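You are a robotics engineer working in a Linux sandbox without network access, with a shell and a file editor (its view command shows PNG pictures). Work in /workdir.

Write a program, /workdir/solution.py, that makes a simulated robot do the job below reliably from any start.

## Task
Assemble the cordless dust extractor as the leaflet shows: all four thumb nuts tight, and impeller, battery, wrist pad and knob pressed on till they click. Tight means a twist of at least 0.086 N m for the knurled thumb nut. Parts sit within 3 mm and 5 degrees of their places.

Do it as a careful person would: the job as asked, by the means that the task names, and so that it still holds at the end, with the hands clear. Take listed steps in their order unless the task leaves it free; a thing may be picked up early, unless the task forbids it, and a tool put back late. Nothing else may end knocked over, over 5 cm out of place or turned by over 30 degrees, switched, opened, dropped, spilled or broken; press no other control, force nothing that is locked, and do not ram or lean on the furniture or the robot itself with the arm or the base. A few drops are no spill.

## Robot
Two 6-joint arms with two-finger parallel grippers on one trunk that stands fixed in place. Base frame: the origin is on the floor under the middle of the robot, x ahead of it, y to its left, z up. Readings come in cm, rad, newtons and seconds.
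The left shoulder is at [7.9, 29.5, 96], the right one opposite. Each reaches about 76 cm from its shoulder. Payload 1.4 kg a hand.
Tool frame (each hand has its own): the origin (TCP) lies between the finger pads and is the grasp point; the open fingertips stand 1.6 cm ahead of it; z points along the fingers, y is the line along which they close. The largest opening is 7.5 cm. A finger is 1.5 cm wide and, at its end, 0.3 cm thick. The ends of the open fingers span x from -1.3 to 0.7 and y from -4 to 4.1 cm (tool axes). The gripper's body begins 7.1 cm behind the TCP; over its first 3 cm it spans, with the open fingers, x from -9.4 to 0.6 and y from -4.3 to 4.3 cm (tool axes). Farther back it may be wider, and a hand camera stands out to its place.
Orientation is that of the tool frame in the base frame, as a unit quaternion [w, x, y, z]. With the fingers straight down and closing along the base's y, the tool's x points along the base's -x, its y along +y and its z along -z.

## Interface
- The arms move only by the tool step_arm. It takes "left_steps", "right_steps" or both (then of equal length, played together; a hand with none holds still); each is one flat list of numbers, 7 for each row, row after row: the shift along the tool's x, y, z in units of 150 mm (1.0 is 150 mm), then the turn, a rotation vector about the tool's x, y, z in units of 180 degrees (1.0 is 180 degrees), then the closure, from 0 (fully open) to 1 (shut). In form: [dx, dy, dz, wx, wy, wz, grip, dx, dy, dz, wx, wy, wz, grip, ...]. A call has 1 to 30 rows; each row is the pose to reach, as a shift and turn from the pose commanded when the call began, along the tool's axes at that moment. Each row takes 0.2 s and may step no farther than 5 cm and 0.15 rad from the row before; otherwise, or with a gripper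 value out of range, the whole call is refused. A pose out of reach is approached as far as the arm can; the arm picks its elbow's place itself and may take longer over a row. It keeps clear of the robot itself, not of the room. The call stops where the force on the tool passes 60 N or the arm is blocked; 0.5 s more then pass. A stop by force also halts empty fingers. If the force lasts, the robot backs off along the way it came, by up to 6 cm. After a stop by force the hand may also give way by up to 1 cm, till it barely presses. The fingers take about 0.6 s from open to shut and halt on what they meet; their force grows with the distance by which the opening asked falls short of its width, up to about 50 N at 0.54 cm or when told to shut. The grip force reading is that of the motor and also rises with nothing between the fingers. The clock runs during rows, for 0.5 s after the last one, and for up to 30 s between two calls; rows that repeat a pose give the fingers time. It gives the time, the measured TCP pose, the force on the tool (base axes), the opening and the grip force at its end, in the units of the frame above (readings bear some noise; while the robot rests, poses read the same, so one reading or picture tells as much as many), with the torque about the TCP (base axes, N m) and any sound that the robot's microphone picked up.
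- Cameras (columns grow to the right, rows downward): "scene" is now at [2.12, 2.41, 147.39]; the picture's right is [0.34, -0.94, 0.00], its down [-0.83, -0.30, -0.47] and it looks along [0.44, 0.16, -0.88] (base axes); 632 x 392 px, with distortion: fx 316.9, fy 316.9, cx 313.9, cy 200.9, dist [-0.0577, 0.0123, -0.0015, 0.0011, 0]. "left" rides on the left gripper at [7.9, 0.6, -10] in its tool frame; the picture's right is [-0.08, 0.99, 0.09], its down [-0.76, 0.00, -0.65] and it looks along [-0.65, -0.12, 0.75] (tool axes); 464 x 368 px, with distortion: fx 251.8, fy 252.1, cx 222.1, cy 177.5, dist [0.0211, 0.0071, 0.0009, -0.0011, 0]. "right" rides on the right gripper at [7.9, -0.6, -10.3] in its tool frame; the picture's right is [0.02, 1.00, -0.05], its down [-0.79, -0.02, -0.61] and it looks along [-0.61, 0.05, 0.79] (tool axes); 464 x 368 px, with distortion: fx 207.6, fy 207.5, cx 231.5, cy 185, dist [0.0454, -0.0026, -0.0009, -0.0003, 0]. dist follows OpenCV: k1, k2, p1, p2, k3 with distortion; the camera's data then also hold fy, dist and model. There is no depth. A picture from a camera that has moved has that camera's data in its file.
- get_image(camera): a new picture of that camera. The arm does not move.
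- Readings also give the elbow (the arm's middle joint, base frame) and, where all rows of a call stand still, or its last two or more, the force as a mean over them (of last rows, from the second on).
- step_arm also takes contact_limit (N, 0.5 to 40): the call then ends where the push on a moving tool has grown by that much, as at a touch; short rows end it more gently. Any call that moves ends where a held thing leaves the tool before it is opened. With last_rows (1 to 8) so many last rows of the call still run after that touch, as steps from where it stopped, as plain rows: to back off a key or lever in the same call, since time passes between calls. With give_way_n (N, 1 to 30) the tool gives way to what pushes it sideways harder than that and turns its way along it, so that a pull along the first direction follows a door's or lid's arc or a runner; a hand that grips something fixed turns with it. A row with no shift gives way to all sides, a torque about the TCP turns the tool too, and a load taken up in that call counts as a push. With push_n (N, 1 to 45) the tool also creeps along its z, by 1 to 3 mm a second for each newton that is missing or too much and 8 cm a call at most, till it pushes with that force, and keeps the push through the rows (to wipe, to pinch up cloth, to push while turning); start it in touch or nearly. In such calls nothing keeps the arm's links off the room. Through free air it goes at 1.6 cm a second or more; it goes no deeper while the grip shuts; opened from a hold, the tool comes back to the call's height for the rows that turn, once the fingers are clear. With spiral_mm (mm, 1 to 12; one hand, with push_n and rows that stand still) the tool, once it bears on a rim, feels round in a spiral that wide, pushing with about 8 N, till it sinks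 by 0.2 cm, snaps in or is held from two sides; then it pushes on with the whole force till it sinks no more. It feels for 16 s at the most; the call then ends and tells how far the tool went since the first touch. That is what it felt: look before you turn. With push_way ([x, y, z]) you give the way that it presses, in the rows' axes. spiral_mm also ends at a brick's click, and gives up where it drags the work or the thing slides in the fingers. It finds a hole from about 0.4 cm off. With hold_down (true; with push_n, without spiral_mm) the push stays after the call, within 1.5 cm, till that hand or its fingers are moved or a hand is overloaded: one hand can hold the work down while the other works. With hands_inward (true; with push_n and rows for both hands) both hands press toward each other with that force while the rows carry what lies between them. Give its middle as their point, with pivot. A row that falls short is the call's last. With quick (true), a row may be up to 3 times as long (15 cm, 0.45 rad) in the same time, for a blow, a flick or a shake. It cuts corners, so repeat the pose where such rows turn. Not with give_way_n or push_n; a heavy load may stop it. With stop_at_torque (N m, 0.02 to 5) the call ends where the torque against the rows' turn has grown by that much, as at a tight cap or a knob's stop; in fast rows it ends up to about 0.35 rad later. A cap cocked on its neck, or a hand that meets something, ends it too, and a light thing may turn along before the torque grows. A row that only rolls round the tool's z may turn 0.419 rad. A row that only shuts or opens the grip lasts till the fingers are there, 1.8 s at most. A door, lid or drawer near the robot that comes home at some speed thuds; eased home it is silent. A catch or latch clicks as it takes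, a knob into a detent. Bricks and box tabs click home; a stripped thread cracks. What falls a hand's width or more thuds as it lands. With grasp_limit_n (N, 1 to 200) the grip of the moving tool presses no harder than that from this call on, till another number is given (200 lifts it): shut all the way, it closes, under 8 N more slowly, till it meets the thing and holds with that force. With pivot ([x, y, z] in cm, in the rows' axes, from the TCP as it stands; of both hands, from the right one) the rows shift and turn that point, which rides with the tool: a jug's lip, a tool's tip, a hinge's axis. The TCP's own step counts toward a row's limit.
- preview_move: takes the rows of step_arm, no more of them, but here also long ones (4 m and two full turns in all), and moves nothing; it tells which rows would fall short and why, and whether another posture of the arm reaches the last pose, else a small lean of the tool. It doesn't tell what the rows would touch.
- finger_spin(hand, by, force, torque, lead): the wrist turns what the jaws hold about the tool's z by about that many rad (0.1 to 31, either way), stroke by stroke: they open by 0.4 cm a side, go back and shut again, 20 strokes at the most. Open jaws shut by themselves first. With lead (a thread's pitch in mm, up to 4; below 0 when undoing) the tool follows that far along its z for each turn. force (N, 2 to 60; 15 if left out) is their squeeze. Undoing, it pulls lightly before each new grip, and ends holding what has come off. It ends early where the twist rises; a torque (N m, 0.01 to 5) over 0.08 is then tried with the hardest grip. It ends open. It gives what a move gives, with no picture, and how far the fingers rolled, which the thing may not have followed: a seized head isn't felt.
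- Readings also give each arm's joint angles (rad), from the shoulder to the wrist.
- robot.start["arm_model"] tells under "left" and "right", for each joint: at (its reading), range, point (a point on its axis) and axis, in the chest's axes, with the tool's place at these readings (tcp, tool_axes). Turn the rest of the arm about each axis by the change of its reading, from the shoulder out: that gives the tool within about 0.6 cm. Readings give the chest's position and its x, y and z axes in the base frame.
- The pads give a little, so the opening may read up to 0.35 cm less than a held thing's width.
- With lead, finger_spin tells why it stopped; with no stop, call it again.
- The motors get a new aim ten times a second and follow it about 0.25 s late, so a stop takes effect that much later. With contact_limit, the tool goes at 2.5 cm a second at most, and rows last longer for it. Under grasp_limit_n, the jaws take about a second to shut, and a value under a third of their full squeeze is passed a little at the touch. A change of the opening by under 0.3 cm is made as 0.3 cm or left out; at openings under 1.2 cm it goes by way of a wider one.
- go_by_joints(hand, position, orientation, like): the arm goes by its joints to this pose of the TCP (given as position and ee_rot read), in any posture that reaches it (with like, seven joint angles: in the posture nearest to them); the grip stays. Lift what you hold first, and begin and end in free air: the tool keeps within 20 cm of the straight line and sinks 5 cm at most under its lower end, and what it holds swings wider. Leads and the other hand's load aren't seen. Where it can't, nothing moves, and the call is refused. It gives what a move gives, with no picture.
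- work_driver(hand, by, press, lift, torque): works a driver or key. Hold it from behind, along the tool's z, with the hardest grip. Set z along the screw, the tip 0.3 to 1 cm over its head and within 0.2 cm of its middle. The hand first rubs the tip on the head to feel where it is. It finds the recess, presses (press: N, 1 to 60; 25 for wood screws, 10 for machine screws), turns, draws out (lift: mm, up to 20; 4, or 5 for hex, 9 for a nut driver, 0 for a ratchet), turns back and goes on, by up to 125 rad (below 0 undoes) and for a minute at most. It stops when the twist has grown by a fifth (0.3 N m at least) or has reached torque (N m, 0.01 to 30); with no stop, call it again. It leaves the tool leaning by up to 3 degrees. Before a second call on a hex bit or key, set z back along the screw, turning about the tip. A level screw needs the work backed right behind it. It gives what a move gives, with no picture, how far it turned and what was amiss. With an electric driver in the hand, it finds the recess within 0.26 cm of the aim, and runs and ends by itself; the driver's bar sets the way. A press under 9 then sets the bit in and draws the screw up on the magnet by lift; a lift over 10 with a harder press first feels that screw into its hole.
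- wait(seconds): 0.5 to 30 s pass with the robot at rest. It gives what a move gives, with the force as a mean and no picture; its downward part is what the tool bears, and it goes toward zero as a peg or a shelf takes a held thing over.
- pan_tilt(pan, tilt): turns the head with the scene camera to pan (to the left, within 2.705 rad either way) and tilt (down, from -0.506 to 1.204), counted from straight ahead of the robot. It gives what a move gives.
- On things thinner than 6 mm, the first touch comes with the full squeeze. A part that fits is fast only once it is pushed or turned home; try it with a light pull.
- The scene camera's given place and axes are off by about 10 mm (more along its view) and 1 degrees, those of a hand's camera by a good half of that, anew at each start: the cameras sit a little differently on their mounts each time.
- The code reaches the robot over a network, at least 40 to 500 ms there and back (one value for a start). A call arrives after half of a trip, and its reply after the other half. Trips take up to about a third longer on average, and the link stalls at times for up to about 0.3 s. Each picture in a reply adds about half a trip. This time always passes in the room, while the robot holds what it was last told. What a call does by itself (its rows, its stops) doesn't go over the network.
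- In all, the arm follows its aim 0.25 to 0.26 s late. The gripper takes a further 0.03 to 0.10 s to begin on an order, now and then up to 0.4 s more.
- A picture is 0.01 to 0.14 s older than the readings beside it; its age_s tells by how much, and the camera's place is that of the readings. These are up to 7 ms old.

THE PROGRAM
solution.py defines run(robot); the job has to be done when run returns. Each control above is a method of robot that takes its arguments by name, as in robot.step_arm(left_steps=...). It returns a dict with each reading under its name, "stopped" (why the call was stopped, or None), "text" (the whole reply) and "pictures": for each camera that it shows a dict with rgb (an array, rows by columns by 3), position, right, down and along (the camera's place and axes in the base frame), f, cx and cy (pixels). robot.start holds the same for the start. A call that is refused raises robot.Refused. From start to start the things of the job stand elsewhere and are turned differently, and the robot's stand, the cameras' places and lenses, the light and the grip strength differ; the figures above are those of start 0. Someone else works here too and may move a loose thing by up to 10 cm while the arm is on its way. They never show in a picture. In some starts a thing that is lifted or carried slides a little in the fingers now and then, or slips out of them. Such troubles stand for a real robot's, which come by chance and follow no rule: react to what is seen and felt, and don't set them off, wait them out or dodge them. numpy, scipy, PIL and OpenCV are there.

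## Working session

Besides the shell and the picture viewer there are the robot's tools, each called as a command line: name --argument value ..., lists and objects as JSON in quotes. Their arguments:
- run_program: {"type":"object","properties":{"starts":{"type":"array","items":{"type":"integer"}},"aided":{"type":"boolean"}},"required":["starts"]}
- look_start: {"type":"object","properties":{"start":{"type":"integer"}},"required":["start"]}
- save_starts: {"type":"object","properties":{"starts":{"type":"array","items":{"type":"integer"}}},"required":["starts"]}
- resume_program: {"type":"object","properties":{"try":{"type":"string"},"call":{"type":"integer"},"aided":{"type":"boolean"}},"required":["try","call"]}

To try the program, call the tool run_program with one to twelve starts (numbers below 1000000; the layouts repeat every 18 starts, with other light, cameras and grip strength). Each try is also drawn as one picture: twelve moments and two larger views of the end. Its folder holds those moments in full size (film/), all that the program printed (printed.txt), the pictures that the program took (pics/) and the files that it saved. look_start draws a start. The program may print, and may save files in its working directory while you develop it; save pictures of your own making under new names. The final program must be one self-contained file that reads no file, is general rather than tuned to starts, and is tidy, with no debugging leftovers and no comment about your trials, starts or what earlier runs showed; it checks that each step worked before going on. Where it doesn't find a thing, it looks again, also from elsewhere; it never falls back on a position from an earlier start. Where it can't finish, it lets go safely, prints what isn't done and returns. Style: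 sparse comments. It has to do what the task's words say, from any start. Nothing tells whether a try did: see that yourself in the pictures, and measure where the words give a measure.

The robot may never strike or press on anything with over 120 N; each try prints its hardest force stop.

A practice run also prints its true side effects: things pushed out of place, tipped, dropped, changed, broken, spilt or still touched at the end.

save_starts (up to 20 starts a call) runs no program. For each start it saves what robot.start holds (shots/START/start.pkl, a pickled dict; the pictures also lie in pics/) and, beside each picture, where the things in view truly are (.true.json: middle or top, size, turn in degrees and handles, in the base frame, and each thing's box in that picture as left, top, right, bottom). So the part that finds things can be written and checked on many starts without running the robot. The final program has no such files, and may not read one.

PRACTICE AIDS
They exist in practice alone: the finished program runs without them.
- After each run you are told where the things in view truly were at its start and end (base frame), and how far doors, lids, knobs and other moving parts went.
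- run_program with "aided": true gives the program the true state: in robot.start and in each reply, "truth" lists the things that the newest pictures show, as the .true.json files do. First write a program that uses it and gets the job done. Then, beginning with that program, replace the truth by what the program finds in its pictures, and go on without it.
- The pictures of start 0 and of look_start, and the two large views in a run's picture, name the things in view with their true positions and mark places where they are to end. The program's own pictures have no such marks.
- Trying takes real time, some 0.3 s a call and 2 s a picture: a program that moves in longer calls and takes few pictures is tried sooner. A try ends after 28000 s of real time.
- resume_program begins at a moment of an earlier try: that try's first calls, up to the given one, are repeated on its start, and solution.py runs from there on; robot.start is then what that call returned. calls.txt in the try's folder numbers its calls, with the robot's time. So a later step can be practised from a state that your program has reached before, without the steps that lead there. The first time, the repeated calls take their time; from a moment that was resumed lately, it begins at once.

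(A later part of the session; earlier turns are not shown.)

run_program --aided true --starts '[144,146,148,150,152,155,157,159,160]'

```text
start 144: the program ran to its end; ended at 2303 s after 1152 calls; force stops 0; side effects: none; picture: runs/038_start144/film.png
truly, at the start (base frame, cm): extractor chassis middle [50.2, 4.1, 78.0], turned -92.0 degrees; rubber damper middle [31.0, 25.0, 74.6], turned -59.0 degrees; rubber damper middle [43.3, -9.0, 75.5], turned 15.0 degrees; rubber damper middle [34.7, -5.7, 74.6], turned -88.0 degrees; fan frame middle [57.2, 20.5, 76.2], turned -74.0 degrees; extractor hood middle [48.1, 43.0, 79.1], turned 150.0 degrees; pleated filter middle [58.2, -13.2, 76.1], turned 130.0 degrees; top grille middle [59.0, -27.9, 76.0], turned 100.0 degrees; fan impeller middle [47.4, 19.0, 76.6], turned 89.0 degrees; knurled thumb nut middle [34.5, -2.8, 75.0], turned -79.0 degrees; knurled thumb nut middle [48.8, -34.9, 75.6], turned 55.0 degrees; knurled thumb nut middle [43.7, -17.9, 75.6], turned 1.0 degrees; knurled thumb nut middle [44.3, -29.6, 75.6], turned 130.0 degrees; battery pack middle [30.8, 32.4, 75.0], turned 108.0 degrees; wrist pad middle [35.2, -22.6, 76.5], turned 78.0 degrees; speed knob middle [47.3, -8.5, 75.7], turned -123.0 degrees
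truly, at the end (base frame, cm): extractor chassis middle [43.9, 7.5, 78.0], turned -77.0 degrees; rubber damper middle [49.2, 12.4, 77.4], turned -61.0 degrees; fan frame middle [46.4, 8.1, 79.1], turned -77.0 degrees; extractor hood middle [46.4, 8.0, 80.6], turned 103.0 degrees; pleated filter middle [46.5, 8.1, 83.5], turned 103.0 degrees; top grille middle [46.4, 8.0, 85.2], turned 103.0 degrees; fan impeller middle [46.4, 8.1, 80.0], turned 71.0 degrees; knurled thumb nut middle [43.8, 3.8, 81.0], turned -69.0 degrees; knurled thumb nut middle [42.2, 10.8, 81.0], turned 92.0 degrees; knurled thumb nut middle [49.1, 12.4, 81.0], turned -83.0 degrees; knurled thumb nut middle [50.8, 5.4, 81.0], turned 148.0 degrees; wrist pad middle [37.5, 8.0, 78.2], turned 104.0 degrees; speed knob middle [39.0, 1.6, 77.4], turned -48.0 degrees

start 146: the program ran to its end; ended at 3165 s after 1482 calls; force stops 0; side effects: none; picture: runs/038_start146/film.png
truly, at the start (base frame, cm): extractor chassis middle [52.1, 1.0, 78.3], turned -45.0 degrees; rubber damper middle [33.6, 23.8, 75.8], turned -62.0 degrees; rubber damper middle [34.7, 20.4, 75.8], turned -115.0 degrees; rubber damper middle [37.4, 10.2, 75.8], turned -63.0 degrees; rubber damper middle [31.5, 6.5, 74.9], turned 127.0 degrees; fan frame middle [52.3, 21.2, 76.6], turned 6.0 degrees; extractor hood middle [41.8, 34.1, 79.5], turned 33.0 degrees; pleated filter middle [68.0, -5.0, 76.4], turned 152.0 degrees; top grille middle [79.3, -16.4, 76.4], turned 32.0 degrees; fan impeller middle [45.2, 11.6, 76.9], turned 77.0 degrees; knurled thumb nut middle [66.4, -30.1, 76.0], turned -147.0 degrees; knurled thumb nut middle [71.1, -30.5, 76.0], turned 43.0 degrees; knurled thumb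 nut middle [53.2, -22.5, 75.1], turned 62.0 degrees; knurled thumb nut middle [60.9, -30.6, 75.1], turned -90.0 degrees; battery pack middle [25.3, 11.8, 75.9], turned 166.0 degrees; wrist pad middle [63.2, -19.1, 77.1], turned -5.0 degrees
truly, at the end (base frame, cm): extractor chassis middle [48.5, 2.5, 78.3], turned -71.0 degrees; extractor hood middle [51.0, 3.3, 80.9], turned -71.0 degrees; pleated filter middle [51.0, 3.4, 83.8], turned 108.0 degrees; top grille middle [50.9, 3.2, 85.6], turned 19.0 degrees; wrist pad middle [42.0, 2.4, 78.5], turned 108.0 degrees; speed knob middle [44.1, -3.8, 77.7], turned -3.0 degrees

start 148: the program ran to its end; ended at 2337 s after 1059 calls; force stops 0; side effects: none; picture: runs/038_start148/film.png
truly, at the start (base frame, cm): extractor chassis middle [34.2, 5.1, 77.3], turned 89.0 degrees; rubber damper middle [40.6, 39.8, 74.8], turned -140.0 degrees; rubber damper middle [37.0, 41.1, 73.9], turned 75.0 degrees; rubber damper middle [19.5, 14.1, 73.9], turned 136.0 degrees; fan frame middle [41.9, 19.5, 75.5], turned 168.0 degrees; extractor hood middle [43.8, 31.3, 78.5], turned 87.0 degrees; pleated filter middle [45.0, -12.7, 75.4], turned -73.0 degrees; top grille middle [41.7, -30.0, 75.3], turned 89.0 degrees; fan impeller middle [29.2, 23.4, 75.9], turned 67.0 degrees; knurled thumb nut middle [22.7, -9.4, 74.9], turned -133.0 degrees; knurled thumb nut middle [20.5, -36.7, 74.9], turned 82.0 degrees; knurled thumb nut middle [28.0, -27.4, 74.9], turned -20.0 degrees; knurled thumb nut middle [20.9, -33.4, 74.9], turned 106.0 degrees; battery pack middle [22.9, 36.0, 75.2], turned -65.0 degrees; wrist pad middle [29.9, -33.8, 76.0], turned 51.0 degrees; speed knob middle [18.9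, -17.5, 74.1], turned -32.0 degrees
truly, at the end (base frame, cm): extractor chassis middle [33.9, 5.1, 77.3], turned 88.0 degrees; rubber damper middle [34.7, 1.5, 76.7], turned -67.0 degrees; fan frame middle [31.2, 5.2, 78.4], turned 178.0 degrees; extractor hood middle [43.8, 31.3, 78.5], turned 87.0 degrees; pleated filter middle [44.9, -12.7, 75.4], turned -73.0 degrees; top grille middle [41.7, -30.0, 75.3], turned 89.0 degrees; fan impeller middle [31.2, 5.2, 79.2], turned 52.0 degrees; knurled thumb nut middle [34.7, 1.5, 80.3], turned 174.0 degrees; knurled thumb nut middle [34.1, 8.8, 80.4], turned 72.0 degrees; knurled thumb nut middle [27.8, 8.8, 80.3], turned 79.0 degrees; knurled thumb nut middle [27.6, 1.7, 80.3], turned 2.0 degrees; battery pack middle [22.6, 36.3, 75.2], turned -65.0 degrees; wrist pad middle [29.9, -33.8, 76.0], turned 51.0 degrees; speed knob middle [18.9, -17.5, 74.1], turned -32.0 degrees; pink t-shirt middle [61.6, -41.0, 77.8], its own corners (two of the hem, then the upper outer ends) [[52.2, -41.7, 73.7], [62.6, -39.2, 73.5], [53.4, -53.8, 74.6], [54.8, -35.0, 73.5]], the middle of its top edge [72.6, -44.3, 73.9], 12% lying open; extractor lesson board middle [34.9, 1.1, 74.1], turned -91.0 degrees
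failed 9 no thumb nut is to be seen

start 150: the program ran to its end; ended at 2257 s after 1099 calls; force stops 0; side effects: none; picture: runs/038_start150/film.png
truly, at the start (base frame, cm): extractor chassis middle [47.1, 9.7, 78.7], turned 80.0 degrees; rubber damper middle [31.5, 43.7, 76.2], turned 40.0 degrees; rubber damper middle [24.5, 39.1, 75.3], turned 31.0 degrees; rubber damper middle [33.9, 26.5, 76.2], turned -67.0 degrees; rubber damper middle [32.3, 19.4, 76.2], turned -105.0 degrees; fan frame middle [54.3, 28.2, 76.9], turned -91.0 degrees; extractor hood middle [54.0, 50.2, 79.7], turned 124.0 degrees; pleated filter middle [55.2, -5.7, 76.8], turned 115.0 degrees; top grille middle [56.9, -21.4, 76.7], turned 128.0 degrees; fan impeller middle [42.4, 26.8, 77.3], turned 62.0 degrees; knurled thumb nut middle [32.6, 8.4, 76.3], turned 118.0 degrees; knurled thumb nut middle [34.2, -1.8, 76.3], turned 84.0 degrees; knurled thumb nut middle [41.6, -11.5, 76.3], turned 139.0 degrees; knurled thumb nut middle [31.3, -23.2, 75.4], turned 70.0 degrees; battery pack middle [37.5, 42.3, 76.6], turned -176.0 degrees; wrist pad middle [43.3, -22.1, 77.4], turned 97.0 degrees
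truly, at the end (base frame, cm): extractor chassis middle [40.4, 9.2, 78.7], turned 86.0 degrees; rubber damper middle [41.6, 12.7, 78.1], turned -131.0 degrees; fan frame middle [37.8, 9.4, 79.8], turned -94.0 degrees; extractor hood middle [37.8, 9.3, 81.3], turned 86.0 degrees; pleated filter middle [37.8, 9.3, 84.2], turned 87.0 degrees; top grille middle [37.8, 9.2, 85.9], turned 176.0 degrees; fan impeller middle [37.8, 9.4, 80.7], turned 35.0 degrees; knurled thumb nut middle [34.5, 13.1, 81.7], turned 108.0 degrees; knurled thumb nut middle [41.2, 5.6, 81.7], turned 88.0 degrees; knurled thumb nut middle [34.0, 6.0, 81.7], turned 145.0 degrees; knurled thumb nut middle [41.6, 12.7, 81.7], turned 67.0 degrees; wrist pad middle [46.5, 6.8, 78.9], turned 86.0 degrees

start 152: the program ran to its end; ended at 2087 s after 1086 calls; force stops 0; side effects: none; picture: runs/038_start152/film.png
truly, at the start (base frame, cm): extractor chassis middle [37.8, -15.0, 78.6], turned 94.0 degrees; rubber damper middle [42.1, 20.7, 76.1], turned 150.0 degrees; rubber damper middle [43.7, 14.3, 76.1], turned -5.0 degrees; rubber damper middle [33.0, -2.7, 76.1], turned 123.0 degrees; rubber damper middle [31.7, 6.0, 76.1], turned 138.0 degrees; fan frame middle [53.7, 1.0, 76.9], turned -91.0 degrees; extractor hood middle [56.7, 22.2, 79.7], turned -148.0 degrees; pleated filter middle [47.4, -45.2, 76.7], turned 87.0 degrees; top grille middle [47.4, -30.5, 76.7], turned -74.0 degrees; fan impeller middle [43.2, 1.6, 77.2], turned 112.0 degrees; knurled thumb nut middle [35.1, -27.2, 76.3], turned -92.0 degrees; knurled thumb nut middle [36.7, -51.2, 76.3], turned 44.0 degrees; knurled thumb nut middle [39.2, -41.2, 76.3], turned -34.0 degrees; knurled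 thumb nut middle [23.4, -46.5, 75.4], turned 29.0 degrees; battery pack middle [28.6, 14.1, 75.7], turned -79.0 degrees; wrist pad middle [24.1, -35.4, 77.0], turned 89.0 degrees
truly, at the end (base frame, cm): extractor chassis middle [36.9, -15.1, 78.6], turned 95.0 degrees; rubber damper middle [31.1, -19.2, 78.0], turned 92.0 degrees; fan frame middle [34.4, -15.3, 79.8], turned -175.0 degrees; extractor hood middle [34.3, -15.4, 81.2], turned -175.0 degrees; pleated filter middle [34.4, -15.3, 84.1], turned 95.0 degrees; top grille middle [34.3, -15.4, 85.9], turned -85.0 degrees; fan impeller middle [34.4, -15.3, 80.6], turned 94.0 degrees; knurled thumb nut middle [31.1, -19.2, 81.7], turned -101.0 degrees; knurled thumb nut middle [38.3, -18.5, 81.7], turned 70.0 degrees; wrist pad middle [43.3, -16.5, 78.8], turned 96.0 degrees; speed knob middle [42.7, -9.9, 78.0], turned -65.0 degrees; extractor lesson board middle [43.0, -15.0, 75.5], turned -97.0 degrees

start 155: the program ran to its end; ended at 2074 s after 1031 calls; force stops 0; side effects: none; picture: runs/038_start155/film.png
truly, at the start (base frame, cm): extractor chassis middle [40.1, -0.9, 78.8], turned -83.0 degrees; rubber damper middle [32.2, 27.8, 76.3], turned 2.0 degrees; rubber damper middle [27.5, 21.8, 76.3], turned 65.0 degrees; rubber damper middle [35.2, 12.4, 76.3], turned -125.0 degrees; rubber damper middle [34.7, 18.5, 76.3], turned 135.0 degrees; fan frame middle [49.9, 16.3, 77.0], turned -72.0 degrees; extractor hood middle [47.9, 35.6, 80.0], turned -5.0 degrees; pleated filter middle [50.4, -15.6, 76.9], turned 52.0 degrees; top grille middle [47.3, -30.9, 76.8], turned -85.0 degrees; fan impeller middle [26.7, 0.7, 77.4], turned -160.0 degrees; knurled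 thumb nut middle [36.1, -16.3, 76.4], turned -64.0 degrees; knurled thumb nut middle [26.7, -8.6, 76.4], turned -27.0 degrees; knurled thumb nut middle [37.2, -19.7, 76.4], turned -66.0 degrees; knurled thumb nut middle [24.8, -36.1, 75.5], turned -35.0 degrees; battery pack middle [33.0, 35.4, 76.7], turned -24.0 degrees; wrist pad middle [35.3, -31.7, 77.5], turned 102.0 degrees
truly, at the end (base frame, cm): extractor chassis middle [39.4, -0.4, 78.8], turned -83.0 degrees; fan frame middle [42.0, -0.1, 79.9], turned -82.0 degrees; extractor hood middle [42.0, -0.2, 81.4], turned 7.0 degrees; pleated filter middle [41.9, -0.2, 84.3], turned 97.0 degrees; top grille middle [42.0, -0.1, 86.0], turned -83.0 degrees; fan impeller middle [42.0, -0.1, 80.7], turned -131.0 degrees; knurled thumb nut middle [45.1, 3.9, 81.8], turned -66.0 degrees; knurled thumb nut middle [38.0, 3.0, 81.8], turned -25.0 degrees; knurled thumb nut middle [46.0, -3.2, 81.8], turned -150.0 degrees; knurled thumb nut middle [38.9, -4.1, 81.8], turned -100.0 degrees; wrist pad middle [33.0, 0.8, 78.9], turned -83.0 degrees; speed knob middle [33.9, -5.8, 78.1], turned 64.0 degrees

start 157: the program ran to its end; ended at 2391 s after 1148 calls; force stops 0; side effects: none; picture: runs/038_start157/film.png
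truly, at the start (base frame, cm): extractor chassis middle [33.5, 13.0, 77.4], turned -83.0 degrees; rubber damper middle [27.0, 46.7, 75.0], turned -141.0 degrees; rubber damper middle [20.1, 40.7, 75.0], turned -12.0 degrees; rubber damper middle [20.6, 11.8, 75.0], turned -155.0 degrees; rubber damper middle [18.7, 30.6, 75.0], turned -161.0 degrees; fan frame middle [39.8, 31.0, 75.7], turned -144.0 degrees; extractor hood middle [36.9, 43.2, 78.7], turned 105.0 degrees; pleated filter middle [40.9, -1.9, 75.6], turned -129.0 degrees; top grille middle [44.9, -17.9, 75.5], turned -89.0 degrees; fan impeller middle [29.3, 29.1, 76.0], turned 102.0 degrees; knurled thumb nut middle [30.0, -1.3, 75.1], turned -12.0 degrees; knurled thumb nut middle [17.4, 7.1, 74.4], turned 83.0 degrees; knurled thumb nut middle [25.5, -15.2, 75.1], turned -30.0 degrees; knurled thumb nut middle [23.3, -10.0, 75.1], turned 159.0 degrees; battery pack middle [35.7, 54.2, 75.1], turned -150.0 degrees; wrist pad middle [32.8, -16.9, 76.2], turned 99.0 degrees
truly, at the end (base frame, cm): extractor chassis middle [33.1, 13.4, 77.4], turned -82.0 degrees; extractor hood middle [35.6, 13.8, 80.1], turned 98.0 degrees; pleated filter middle [35.6, 13.7, 83.0], turned -82.0 degrees; top grille middle [35.5, 13.7, 84.7], turned 8.0 degrees; wrist pad middle [26.6, 14.5, 77.6], turned 98.0 degrees; speed knob middle [27.6, 8.0, 76.8], turned 179.0 degrees; extractor lesson board middle [33.0, 13.0, 74.3], turned -83.0 degrees

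start 159: the program ran to its end; ended at 2499 s after 1128 calls; force stops 0; side effects: none; picture: runs/038_start159/film.png
truly, at the start (base frame, cm): extractor chassis middle [47.2, 4.5, 78.2], turned -94.0 degrees; rubber damper middle [37.1, 24.7, 75.7], turned -162.0 degrees; rubber damper middle [32.5, 25.9, 75.7], turned -71.0 degrees; rubber damper middle [27.3, 17.8, 74.8], turned -11.0 degrees; rubber damper middle [44.7, 20.1, 75.7], turned 17.0 degrees; fan frame middle [49.5, 25.4, 76.5], turned 44.0 degrees; extractor hood middle [52.7, 43.2, 79.2], turned 148.0 degrees; pleated filter middle [51.9, -16.5, 76.3], turned 99.0 degrees; top grille middle [49.5, -31.4, 76.3], turned -67.0 degrees; fan impeller middle [28.9, 6.6, 76.8], turned -78.0 degrees; knurled thumb nut middle [38.0, -34.7, 75.9], turned 154.0 degrees; knurled thumb nut middle [32.0, -14.7, 75.9], turned 97.0 degrees; knurled thumb nut middle [26.6, -22.3, 75.0], turned 32.0 degrees; knurled thumb nut middle [36.2, -31.9, 75.9], turned -91.0 degrees; battery pack middle [34.4, 41.4, 76.2], turned 149.0 degrees; wrist pad middle [29.8, -32.9, 77.0], turned 125.0 degrees
truly, at the end (base frame, cm): extractor chassis middle [43.1, 2.5, 78.2], turned -92.0 degrees; rubber damper middle [49.4, 5.8, 77.6], turned -55.0 degrees; fan frame middle [45.7, 2.4, 79.4], turned -2.0 degrees; extractor hood middle [45.7, 2.3, 80.8], turned 88.0 degrees; pleated filter middle [45.7, 2.4, 83.7], turned 88.0 degrees; top grille middle [45.6, 2.3, 85.5], turned -2.0 degrees; fan impeller middle [45.7, 2.4, 80.2], turned -59.0 degrees; knurled thumb nut middle [49.2, -1.3, 81.3], turned -100.0 degrees; knurled thumb nut middle [42.3, 6.1, 81.3], turned 63.0 degrees; knurled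 thumb nut middle [49.4, 5.8, 81.3], turned 38.0 degrees; knurled thumb nut middle [42.0, -1.1, 81.3], turned -8.0 degrees; wrist pad middle [37.0, 4.7, 78.4], turned -92.0 degrees; speed knob middle [36.8, -1.9, 77.6], turned 114.0 degrees

start 160: the program ran to its end; ended at 2302 s after 1093 calls; force stops 0; side effects: none; picture: runs/038_start160/film.png
truly, at the start (base frame, cm): extractor chassis middle [56.3, -3.0, 78.3], turned 88.0 degrees; rubber damper middle [35.8, 27.1, 75.8], turned 100.0 degrees; rubber damper middle [49.1, 24.9, 75.8], turned -48.0 degrees; rubber damper middle [36.3, 7.0, 75.8], turned 55.0 degrees; rubber damper middle [43.0, -16.0, 75.8], turned 44.0 degrees; fan frame middle [57.3, 15.8, 76.6], turned -117.0 degrees; extractor hood middle [55.9, 37.0, 79.3], turned -149.0 degrees; pleated filter middle [59.0, -19.2, 76.4], turned -88.0 degrees; top grille middle [62.8, -34.5, 76.4], turned 96.0 degrees; fan impeller middle [36.8, 17.2, 76.9], turned -95.0 degrees; knurled thumb nut middle [37.4, -18.4, 76.0], turned -137.0 degrees; knurled thumb nut middle [35.8, -24.5, 75.3], turned 96.0 degrees; knurled thumb nut middle [35.9, -38.1, 75.1], turned 156.0 degrees; knurled thumb nut middle [42.0, -34.0, 76.0], turned -21.0 degrees; battery pack middle [37.7, 32.2, 76.3], turned 146.0 degrees; wrist pad middle [47.4, -23.4, 77.1], turned 70.0 degrees
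truly, at the end (base frame, cm): extractor chassis middle [43.7, -2.4, 78.3], turned 86.0 degrees; rubber damper middle [44.9, 1.1, 77.7], turned -78.0 degrees; fan frame middle [41.0, -2.2, 79.5], turned 176.0 degrees; extractor hood middle [41.0, -2.3, 80.9], turned 176.0 degrees; pleated filter middle [40.9, -2.4, 83.8], turned -94.0 degrees; top grille middle [41.0, -2.3, 85.6], turned 176.0 degrees; fan impeller middle [41.0, -2.2, 80.3], turned -121.0 degrees; knurled thumb nut middle [44.4, -6.1, 81.3], turned -153.0 degrees; knurled thumb nut middle [44.9, 1.1, 81.4], turned -1.0 degrees; wrist pad middle [49.7, -4.8, 78.5], turned 86.0 degrees
```

```bash
cd /workdir; dev/sm 038
```

```text
144 (0) |0@76 L20ddd L15.|1@152 L15 lu5.|2@199 R20.|3@239 L30 [264 fingers hold only top ofdamper] > L24.|4@311 L25.|5@353 L20.|6@392 seek R25 lu5.TT|7@782 R30 lu15 lu5.TT|8@1167 R30 lu25 lu6.TT|9@1534 su L37 lu19 > seek L20.TT|10@1978 L11 lu11 [1984 battery needs another hold] L15 > R25.|11@2068 R32.|12@2109 R25..|13@2178 L10.|14@2215 R30.|15@2256 R30. END@2303 real 5023
146 (2) |0@86 R30dd L20.|1@181 L25....|2@253 R25.|3@319 R30.|4@371 L30 [400 fingers missed fan frame] L30.|5@450 L30.|6@505 L10 > R20dd R25 lu5.TTT|7@1042 R30 lu24 lu5.TTTT|8@1680 R40 lu47 [1699 thumb nut not where was] seek R35 lu5.T lu24 [2093 fingers missed a thumb nut]TT lu7 [2207 stopped in row 18 (left hand): held thing ]T|9@2251 R40 lu7 > R20 lu6.TT|10@2718 R21 lu29.|11@2759 R30.|12@2817 R30.|13@2876 L20.|14@2930 rake R41 > L31.|15@3053 rake rake R34. END@3164 real 7278
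148 (4) |0@79 seek L0.|1@146 L20. [187 stopped in row 7 (left hand): held thing l]|2@205 L25 > L9.|3@293 L25 > L9.|4@392 L10.|5@426 L10.|6@477 R10 lu5.TT|7@843 R15 lu13 lu5.TT|8@1213 R10 lu19.TT|9@1573 R15 lu18 lu6. askew [1634 thumb nut not sit in place] askew seek [1895 no thumb nut to be seen] askew seek su L30 lu5 [2010 fingers missed thumb nut] seek L0 [2034 thumb nut not where was] seek L10 [2088 thumb nut not where was] seek [2336 no thumb nut to be seen] FAILED
150 (6) |0@81 L15.|1@137 L15d L10.|2@190 L15.|3@223 L5.|4@270 L15 > L15dd L15.|5@358 L15.|6@404 L15 lu5.TT|7@757 L14 lu14 lu5.TT|8@1106 R15 lu12 lu6.TT|9@1474 R25 lu12 lu6.TT|10@1852 L20 lu13.|11@1889 R25.|12@1947 su R40 > seek su R40 > seek L30...|13@2127 L17.|14@2157 R25.|15@2210 R26. END@2257 real 4922
152 (8) |0@74 R10.|1@126 R15.|2@156 L25.|3@201 L20.|4@233 L30.|5@281 R20.|6@330 R10.TT|7@671 R10 lu16 lu5.TT|8@1021 R10 lu21.TT|9@1382 R5 lu30 > R9.TT|10@1793 R20 lu33.|11@1839 R19 [1849 right hand out of reach, approached as far] R12.|12@1912 R10.|13@1952 L25 lu5.|14@2016 R15.|15@2050 R15. END@2087 real 4539
155 (11) |0@79 L15.|1@127 L15.|2@161 L15.|3@198 R30.|4@238 L20.|5@277 L20.|6@330 L15.TT|7@667 R20 lu12.TT|8@1007 L25 lu12 lu5.TT|9@1362 R5 lu15.TT|10@1732 L20 lu15.|11@1775 R15..|12@1850 R25.|13@1888 L15 [1932 something holds hand up] > L14.|14@1987 R15.|15@2026 R21. END@2073 real 4647
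157 (13) |0@79 L10.|1@149 L15 [157damper not where was] seek L15.|2@211 R25.|3@259 L25 > L9.|4@347 L10.|5@401 L10.|6@439 L10 lu6.TT|7@814 L15 lu23 lu5.TT|8@1171 L20 lu14 lu5.TT|9@1538 su R30 lu22 > seek su R40 > seek su L40 > seek R20.TT|10@2061 L13 lu15.|11@2122 R30.|12@2164 R25.|13@2214 L10.|14@2271 L10.|15@2312 R31 [2329 stopped in row 4 (right hand): held thing ] seek R30. END@2390 real 5153
159 (15) |0@90 L25dd L15.|1@173 L20.|2@215 L15.|3@257 R0.|4@314 L20.|5@379 L20.|6@426 L20.TT|7@843 R20 lu31 lu5.T lu20 [1223 stopped in row 23 (right hand): held thing]T|8@1277 L25 lu6 lu6.TT|9@1696 R15 lu19 lu5.TT|10@2094 L10 lu13.|11@2153 R15.|12@2212 R25...|13@2299 L10 lu5.|14@2368 R25 [2378 filter not where was] seek R25.|15@2434 R25. END@2498 real 5309
160 (16) |0@80 L25ddddd R25.|1@173 R15.|2@208 L20.|3@258 L15.|4@304 R20 > R15ddd L25.|5@417 L20.|6@457 R15 lu5.TT|7@829 R15 lu13.TT|8@1187 R15 lu13.TT|9@1549 su R40 lu14 > seek R20.TT|10@1960 L30 lu13 lu5.|11@2026 R25.|12@2082 L30.|13@2143 L17.|14@2188 R24.|15@2237 R30. END@2302 real 4899
```

```bash
cd /workdir; grep -v "^ *[0-9.]* *call" runs/038_start148/out.txt | awk '$1>=1595 && $1<=1665' | grep -v "trim\|stock\|travel" | cut -c1-165 | head -48
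```

```text
1599.5   held 165 thumb nut 0.79 70 [-0.2 -0.0 -0.0 mm | 0.0 -0.0 0.0]
1599.5   base 165 0.85 404 [-0.8 -0.1 -0.6 mm | -0.1 -0.1 0.2]
1599.5   line_up [4.6 7.8 0.0 mm | 1.7 -1.8 0.7] height 2.39 elbow 1.05
1604.0   held 166 thumb nut 0.78 69 [-0.0 0.0 -0.0 mm | 0.0 -0.0 -0.0]
1604.0   base 166 0.78 357 [1.3 -0.3 -0.4 mm | -0.0 -0.2 -0.0]
1604.0   line_up [0.8 -0.5 0.0 mm | 0.1 -0.0 0.2] height 0.71 elbow 1.05
1605.7   held 167 thumb nut 0.74 66 [-0.0 -0.0 -0.0 mm | -0.0 -0.0 -0.0]
1605.7   base 167 0.81 324 [0.0 -0.4 -0.7 mm | -0.1 -0.2 -0.0]
1605.7 GAUGE [3.3 -1.7 0.5 mm | 0.0 0.1 -0.1] [-0.1  -0.18 -0.55] TRUE(3.6 -0.9 -1.3 mm y9 t1)
1607.1   held 168 thumb nut 0.73 65 [0.0 0.0 -0.0 mm | 0.0 -0.0 0.0]
1607.1 PULL 168 [-0.0 0.2 0.5 mm | 0.1 -0.0 0.0] 0.81 0.38 TRUE(3.6 -0.9 1.0 mm y9 t1) [0]
1607.1   held 169 thumb nut 0.91 67 [-3.0 1.7 -0.9 mm | -7.2 -13.1 -1.9]
1607.1   base 169 0.81 325 [-0.0 0.2 -0.3 mm | -0.0 -0.2 0.0]
1607.1   line_up [-5.4 -2.2 0.0 mm | 4.4 14.5 0.1] height -0.07 elbow 1.05
1615.4   held 170 thumb nut 0.87 62 [0.1 0.0 0.0 mm | 0.0 -0.0 0.0]
1615.4   base 170 0.86 313 [-1.3 -0.6 -1.1 mm | -0.1 -0.1 -0.3]
1615.4   line_up [-0.8 -0.9 0.0 mm | -0.3 0.4 -0.5] height 1.16 elbow 0.74
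1617.2   held 171 thumb nut 0.86 61 [-0.0 -0.0 0.0 mm | 0.0 -0.0 0.0]
1617.2   base 171 0.89 322 [-0.5 -0.4 -0.8 mm | -0.2 -0.1 0.1]
1617.2   line_up [-0.7 -0.8 0.0 mm | 0.2 -0.0 0.3] height 1.17 elbow 0.74
1618.9   held 172 thumb nut 0.93 66 [0.0 -0.0 0.0 mm | -0.0 0.0 -0.0]
1618.9   base 172 0.9 323 [0.0 -0.0 -0.6 mm | -0.1 -0.1 0.1]
1618.9   line_up [0.2 -0.2 0.0 mm | 0.4 -0.3 0.4] height 1.18 elbow 0.74
1622.2   blind [-0.3 2.6 0.3 mm | 1.0 0.3 -0.5]
1622.2   held 173 thumb nut 0.99 70 [0.0 0.0 0.0 mm | 0.0 0.0 -0.0]
1622.2   base 173 0.9 311 [0.9 -0.1 -0.8 mm | -0.2 -0.2 0.0]
1622.2 PECK 0 height 0.04 [-0.2 3.5 0.4 mm | 1.0 0.2 -0.5] TRUE(0.4 6.0 -3.0 mm y8 t15)
1624.3   started 0.48 0.05 TRUE(0.4 7.0 -3.0 mm y-19 t15)
1626.9   base 176 0.98 234 [1.2 1.9 0.2 mm | 0.1 -0.2 -0.2]
1626.9 CONFIRM 176 thumb nut (0.88, 65, 0.97, 0.0) TRUE(1.3 9.0 -6.0 mm y-16 t14)
1634.6   base 177 0.94 362 [-0.9 -0.1 -0.4 mm | 0.0 -0.1 0.2]
1634.6 CONFIRM 177 thumb nut (0.74, 81, 0.9, 0.1) TRUE(1.3 9.0 -6.0 mm y-16 t14)
1634.6   base 178 0.98 331 [0.2 -1.3 0.1 mm | -0.0 0.1 -0.0]
1634.6 CONFIRM 178 thumb nut (0.59, 64, 0.83, 0.0) TRUE(1.3 9.0 -6.0 mm y-16 t14)
1634.6   askew None
1634.6 TROUBLE the thumb nut does not sit in its place
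1642.2   board 0.8 [-0.2 0.3 0.0 mm | -0.0 -0.0 -0.0]
1651.5   base 180 1.0 382 [-0.7 0.1 -0.3 mm | -0.1 0.0 0.2]
1651.5 CONFIRM 180 thumb nut (0.79, 50, 0.91, 0.0) TRUE(1.3 9.0 -6.0 mm y-16 t14)
1651.5   base 181 0.97 228 [0.7 0.3 -0.0 mm | 0.0 -0.0 -0.3]
1651.5 CONFIRM 181 thumb nut (0.67, 65, 0.86, 0.0) TRUE(1.3 9.0 -6.0 mm y-16 t14)
1651.5   askew None
1651.5 SEEK thumb nut [35.49  8.23 75.86]
1659.3   small thumb nut 0.2 1.0 (39.23 4.37 77.96 | 0.0 0.0 y58.4) True
1659.3   small thumb nut 0.17 0.94 (39.23 4.36 77.96 | 0.0 0.0 y51.4) True
1659.3   small thumb nut 0.17 0.8 (42.39 5.15 77.55 | -13.1 -55.8 y-103.3) True
1659.3   small thumb nut 0.13 0.72 (36.09 5.66 81.99 | 0.0 0.0 y34.1) True
```

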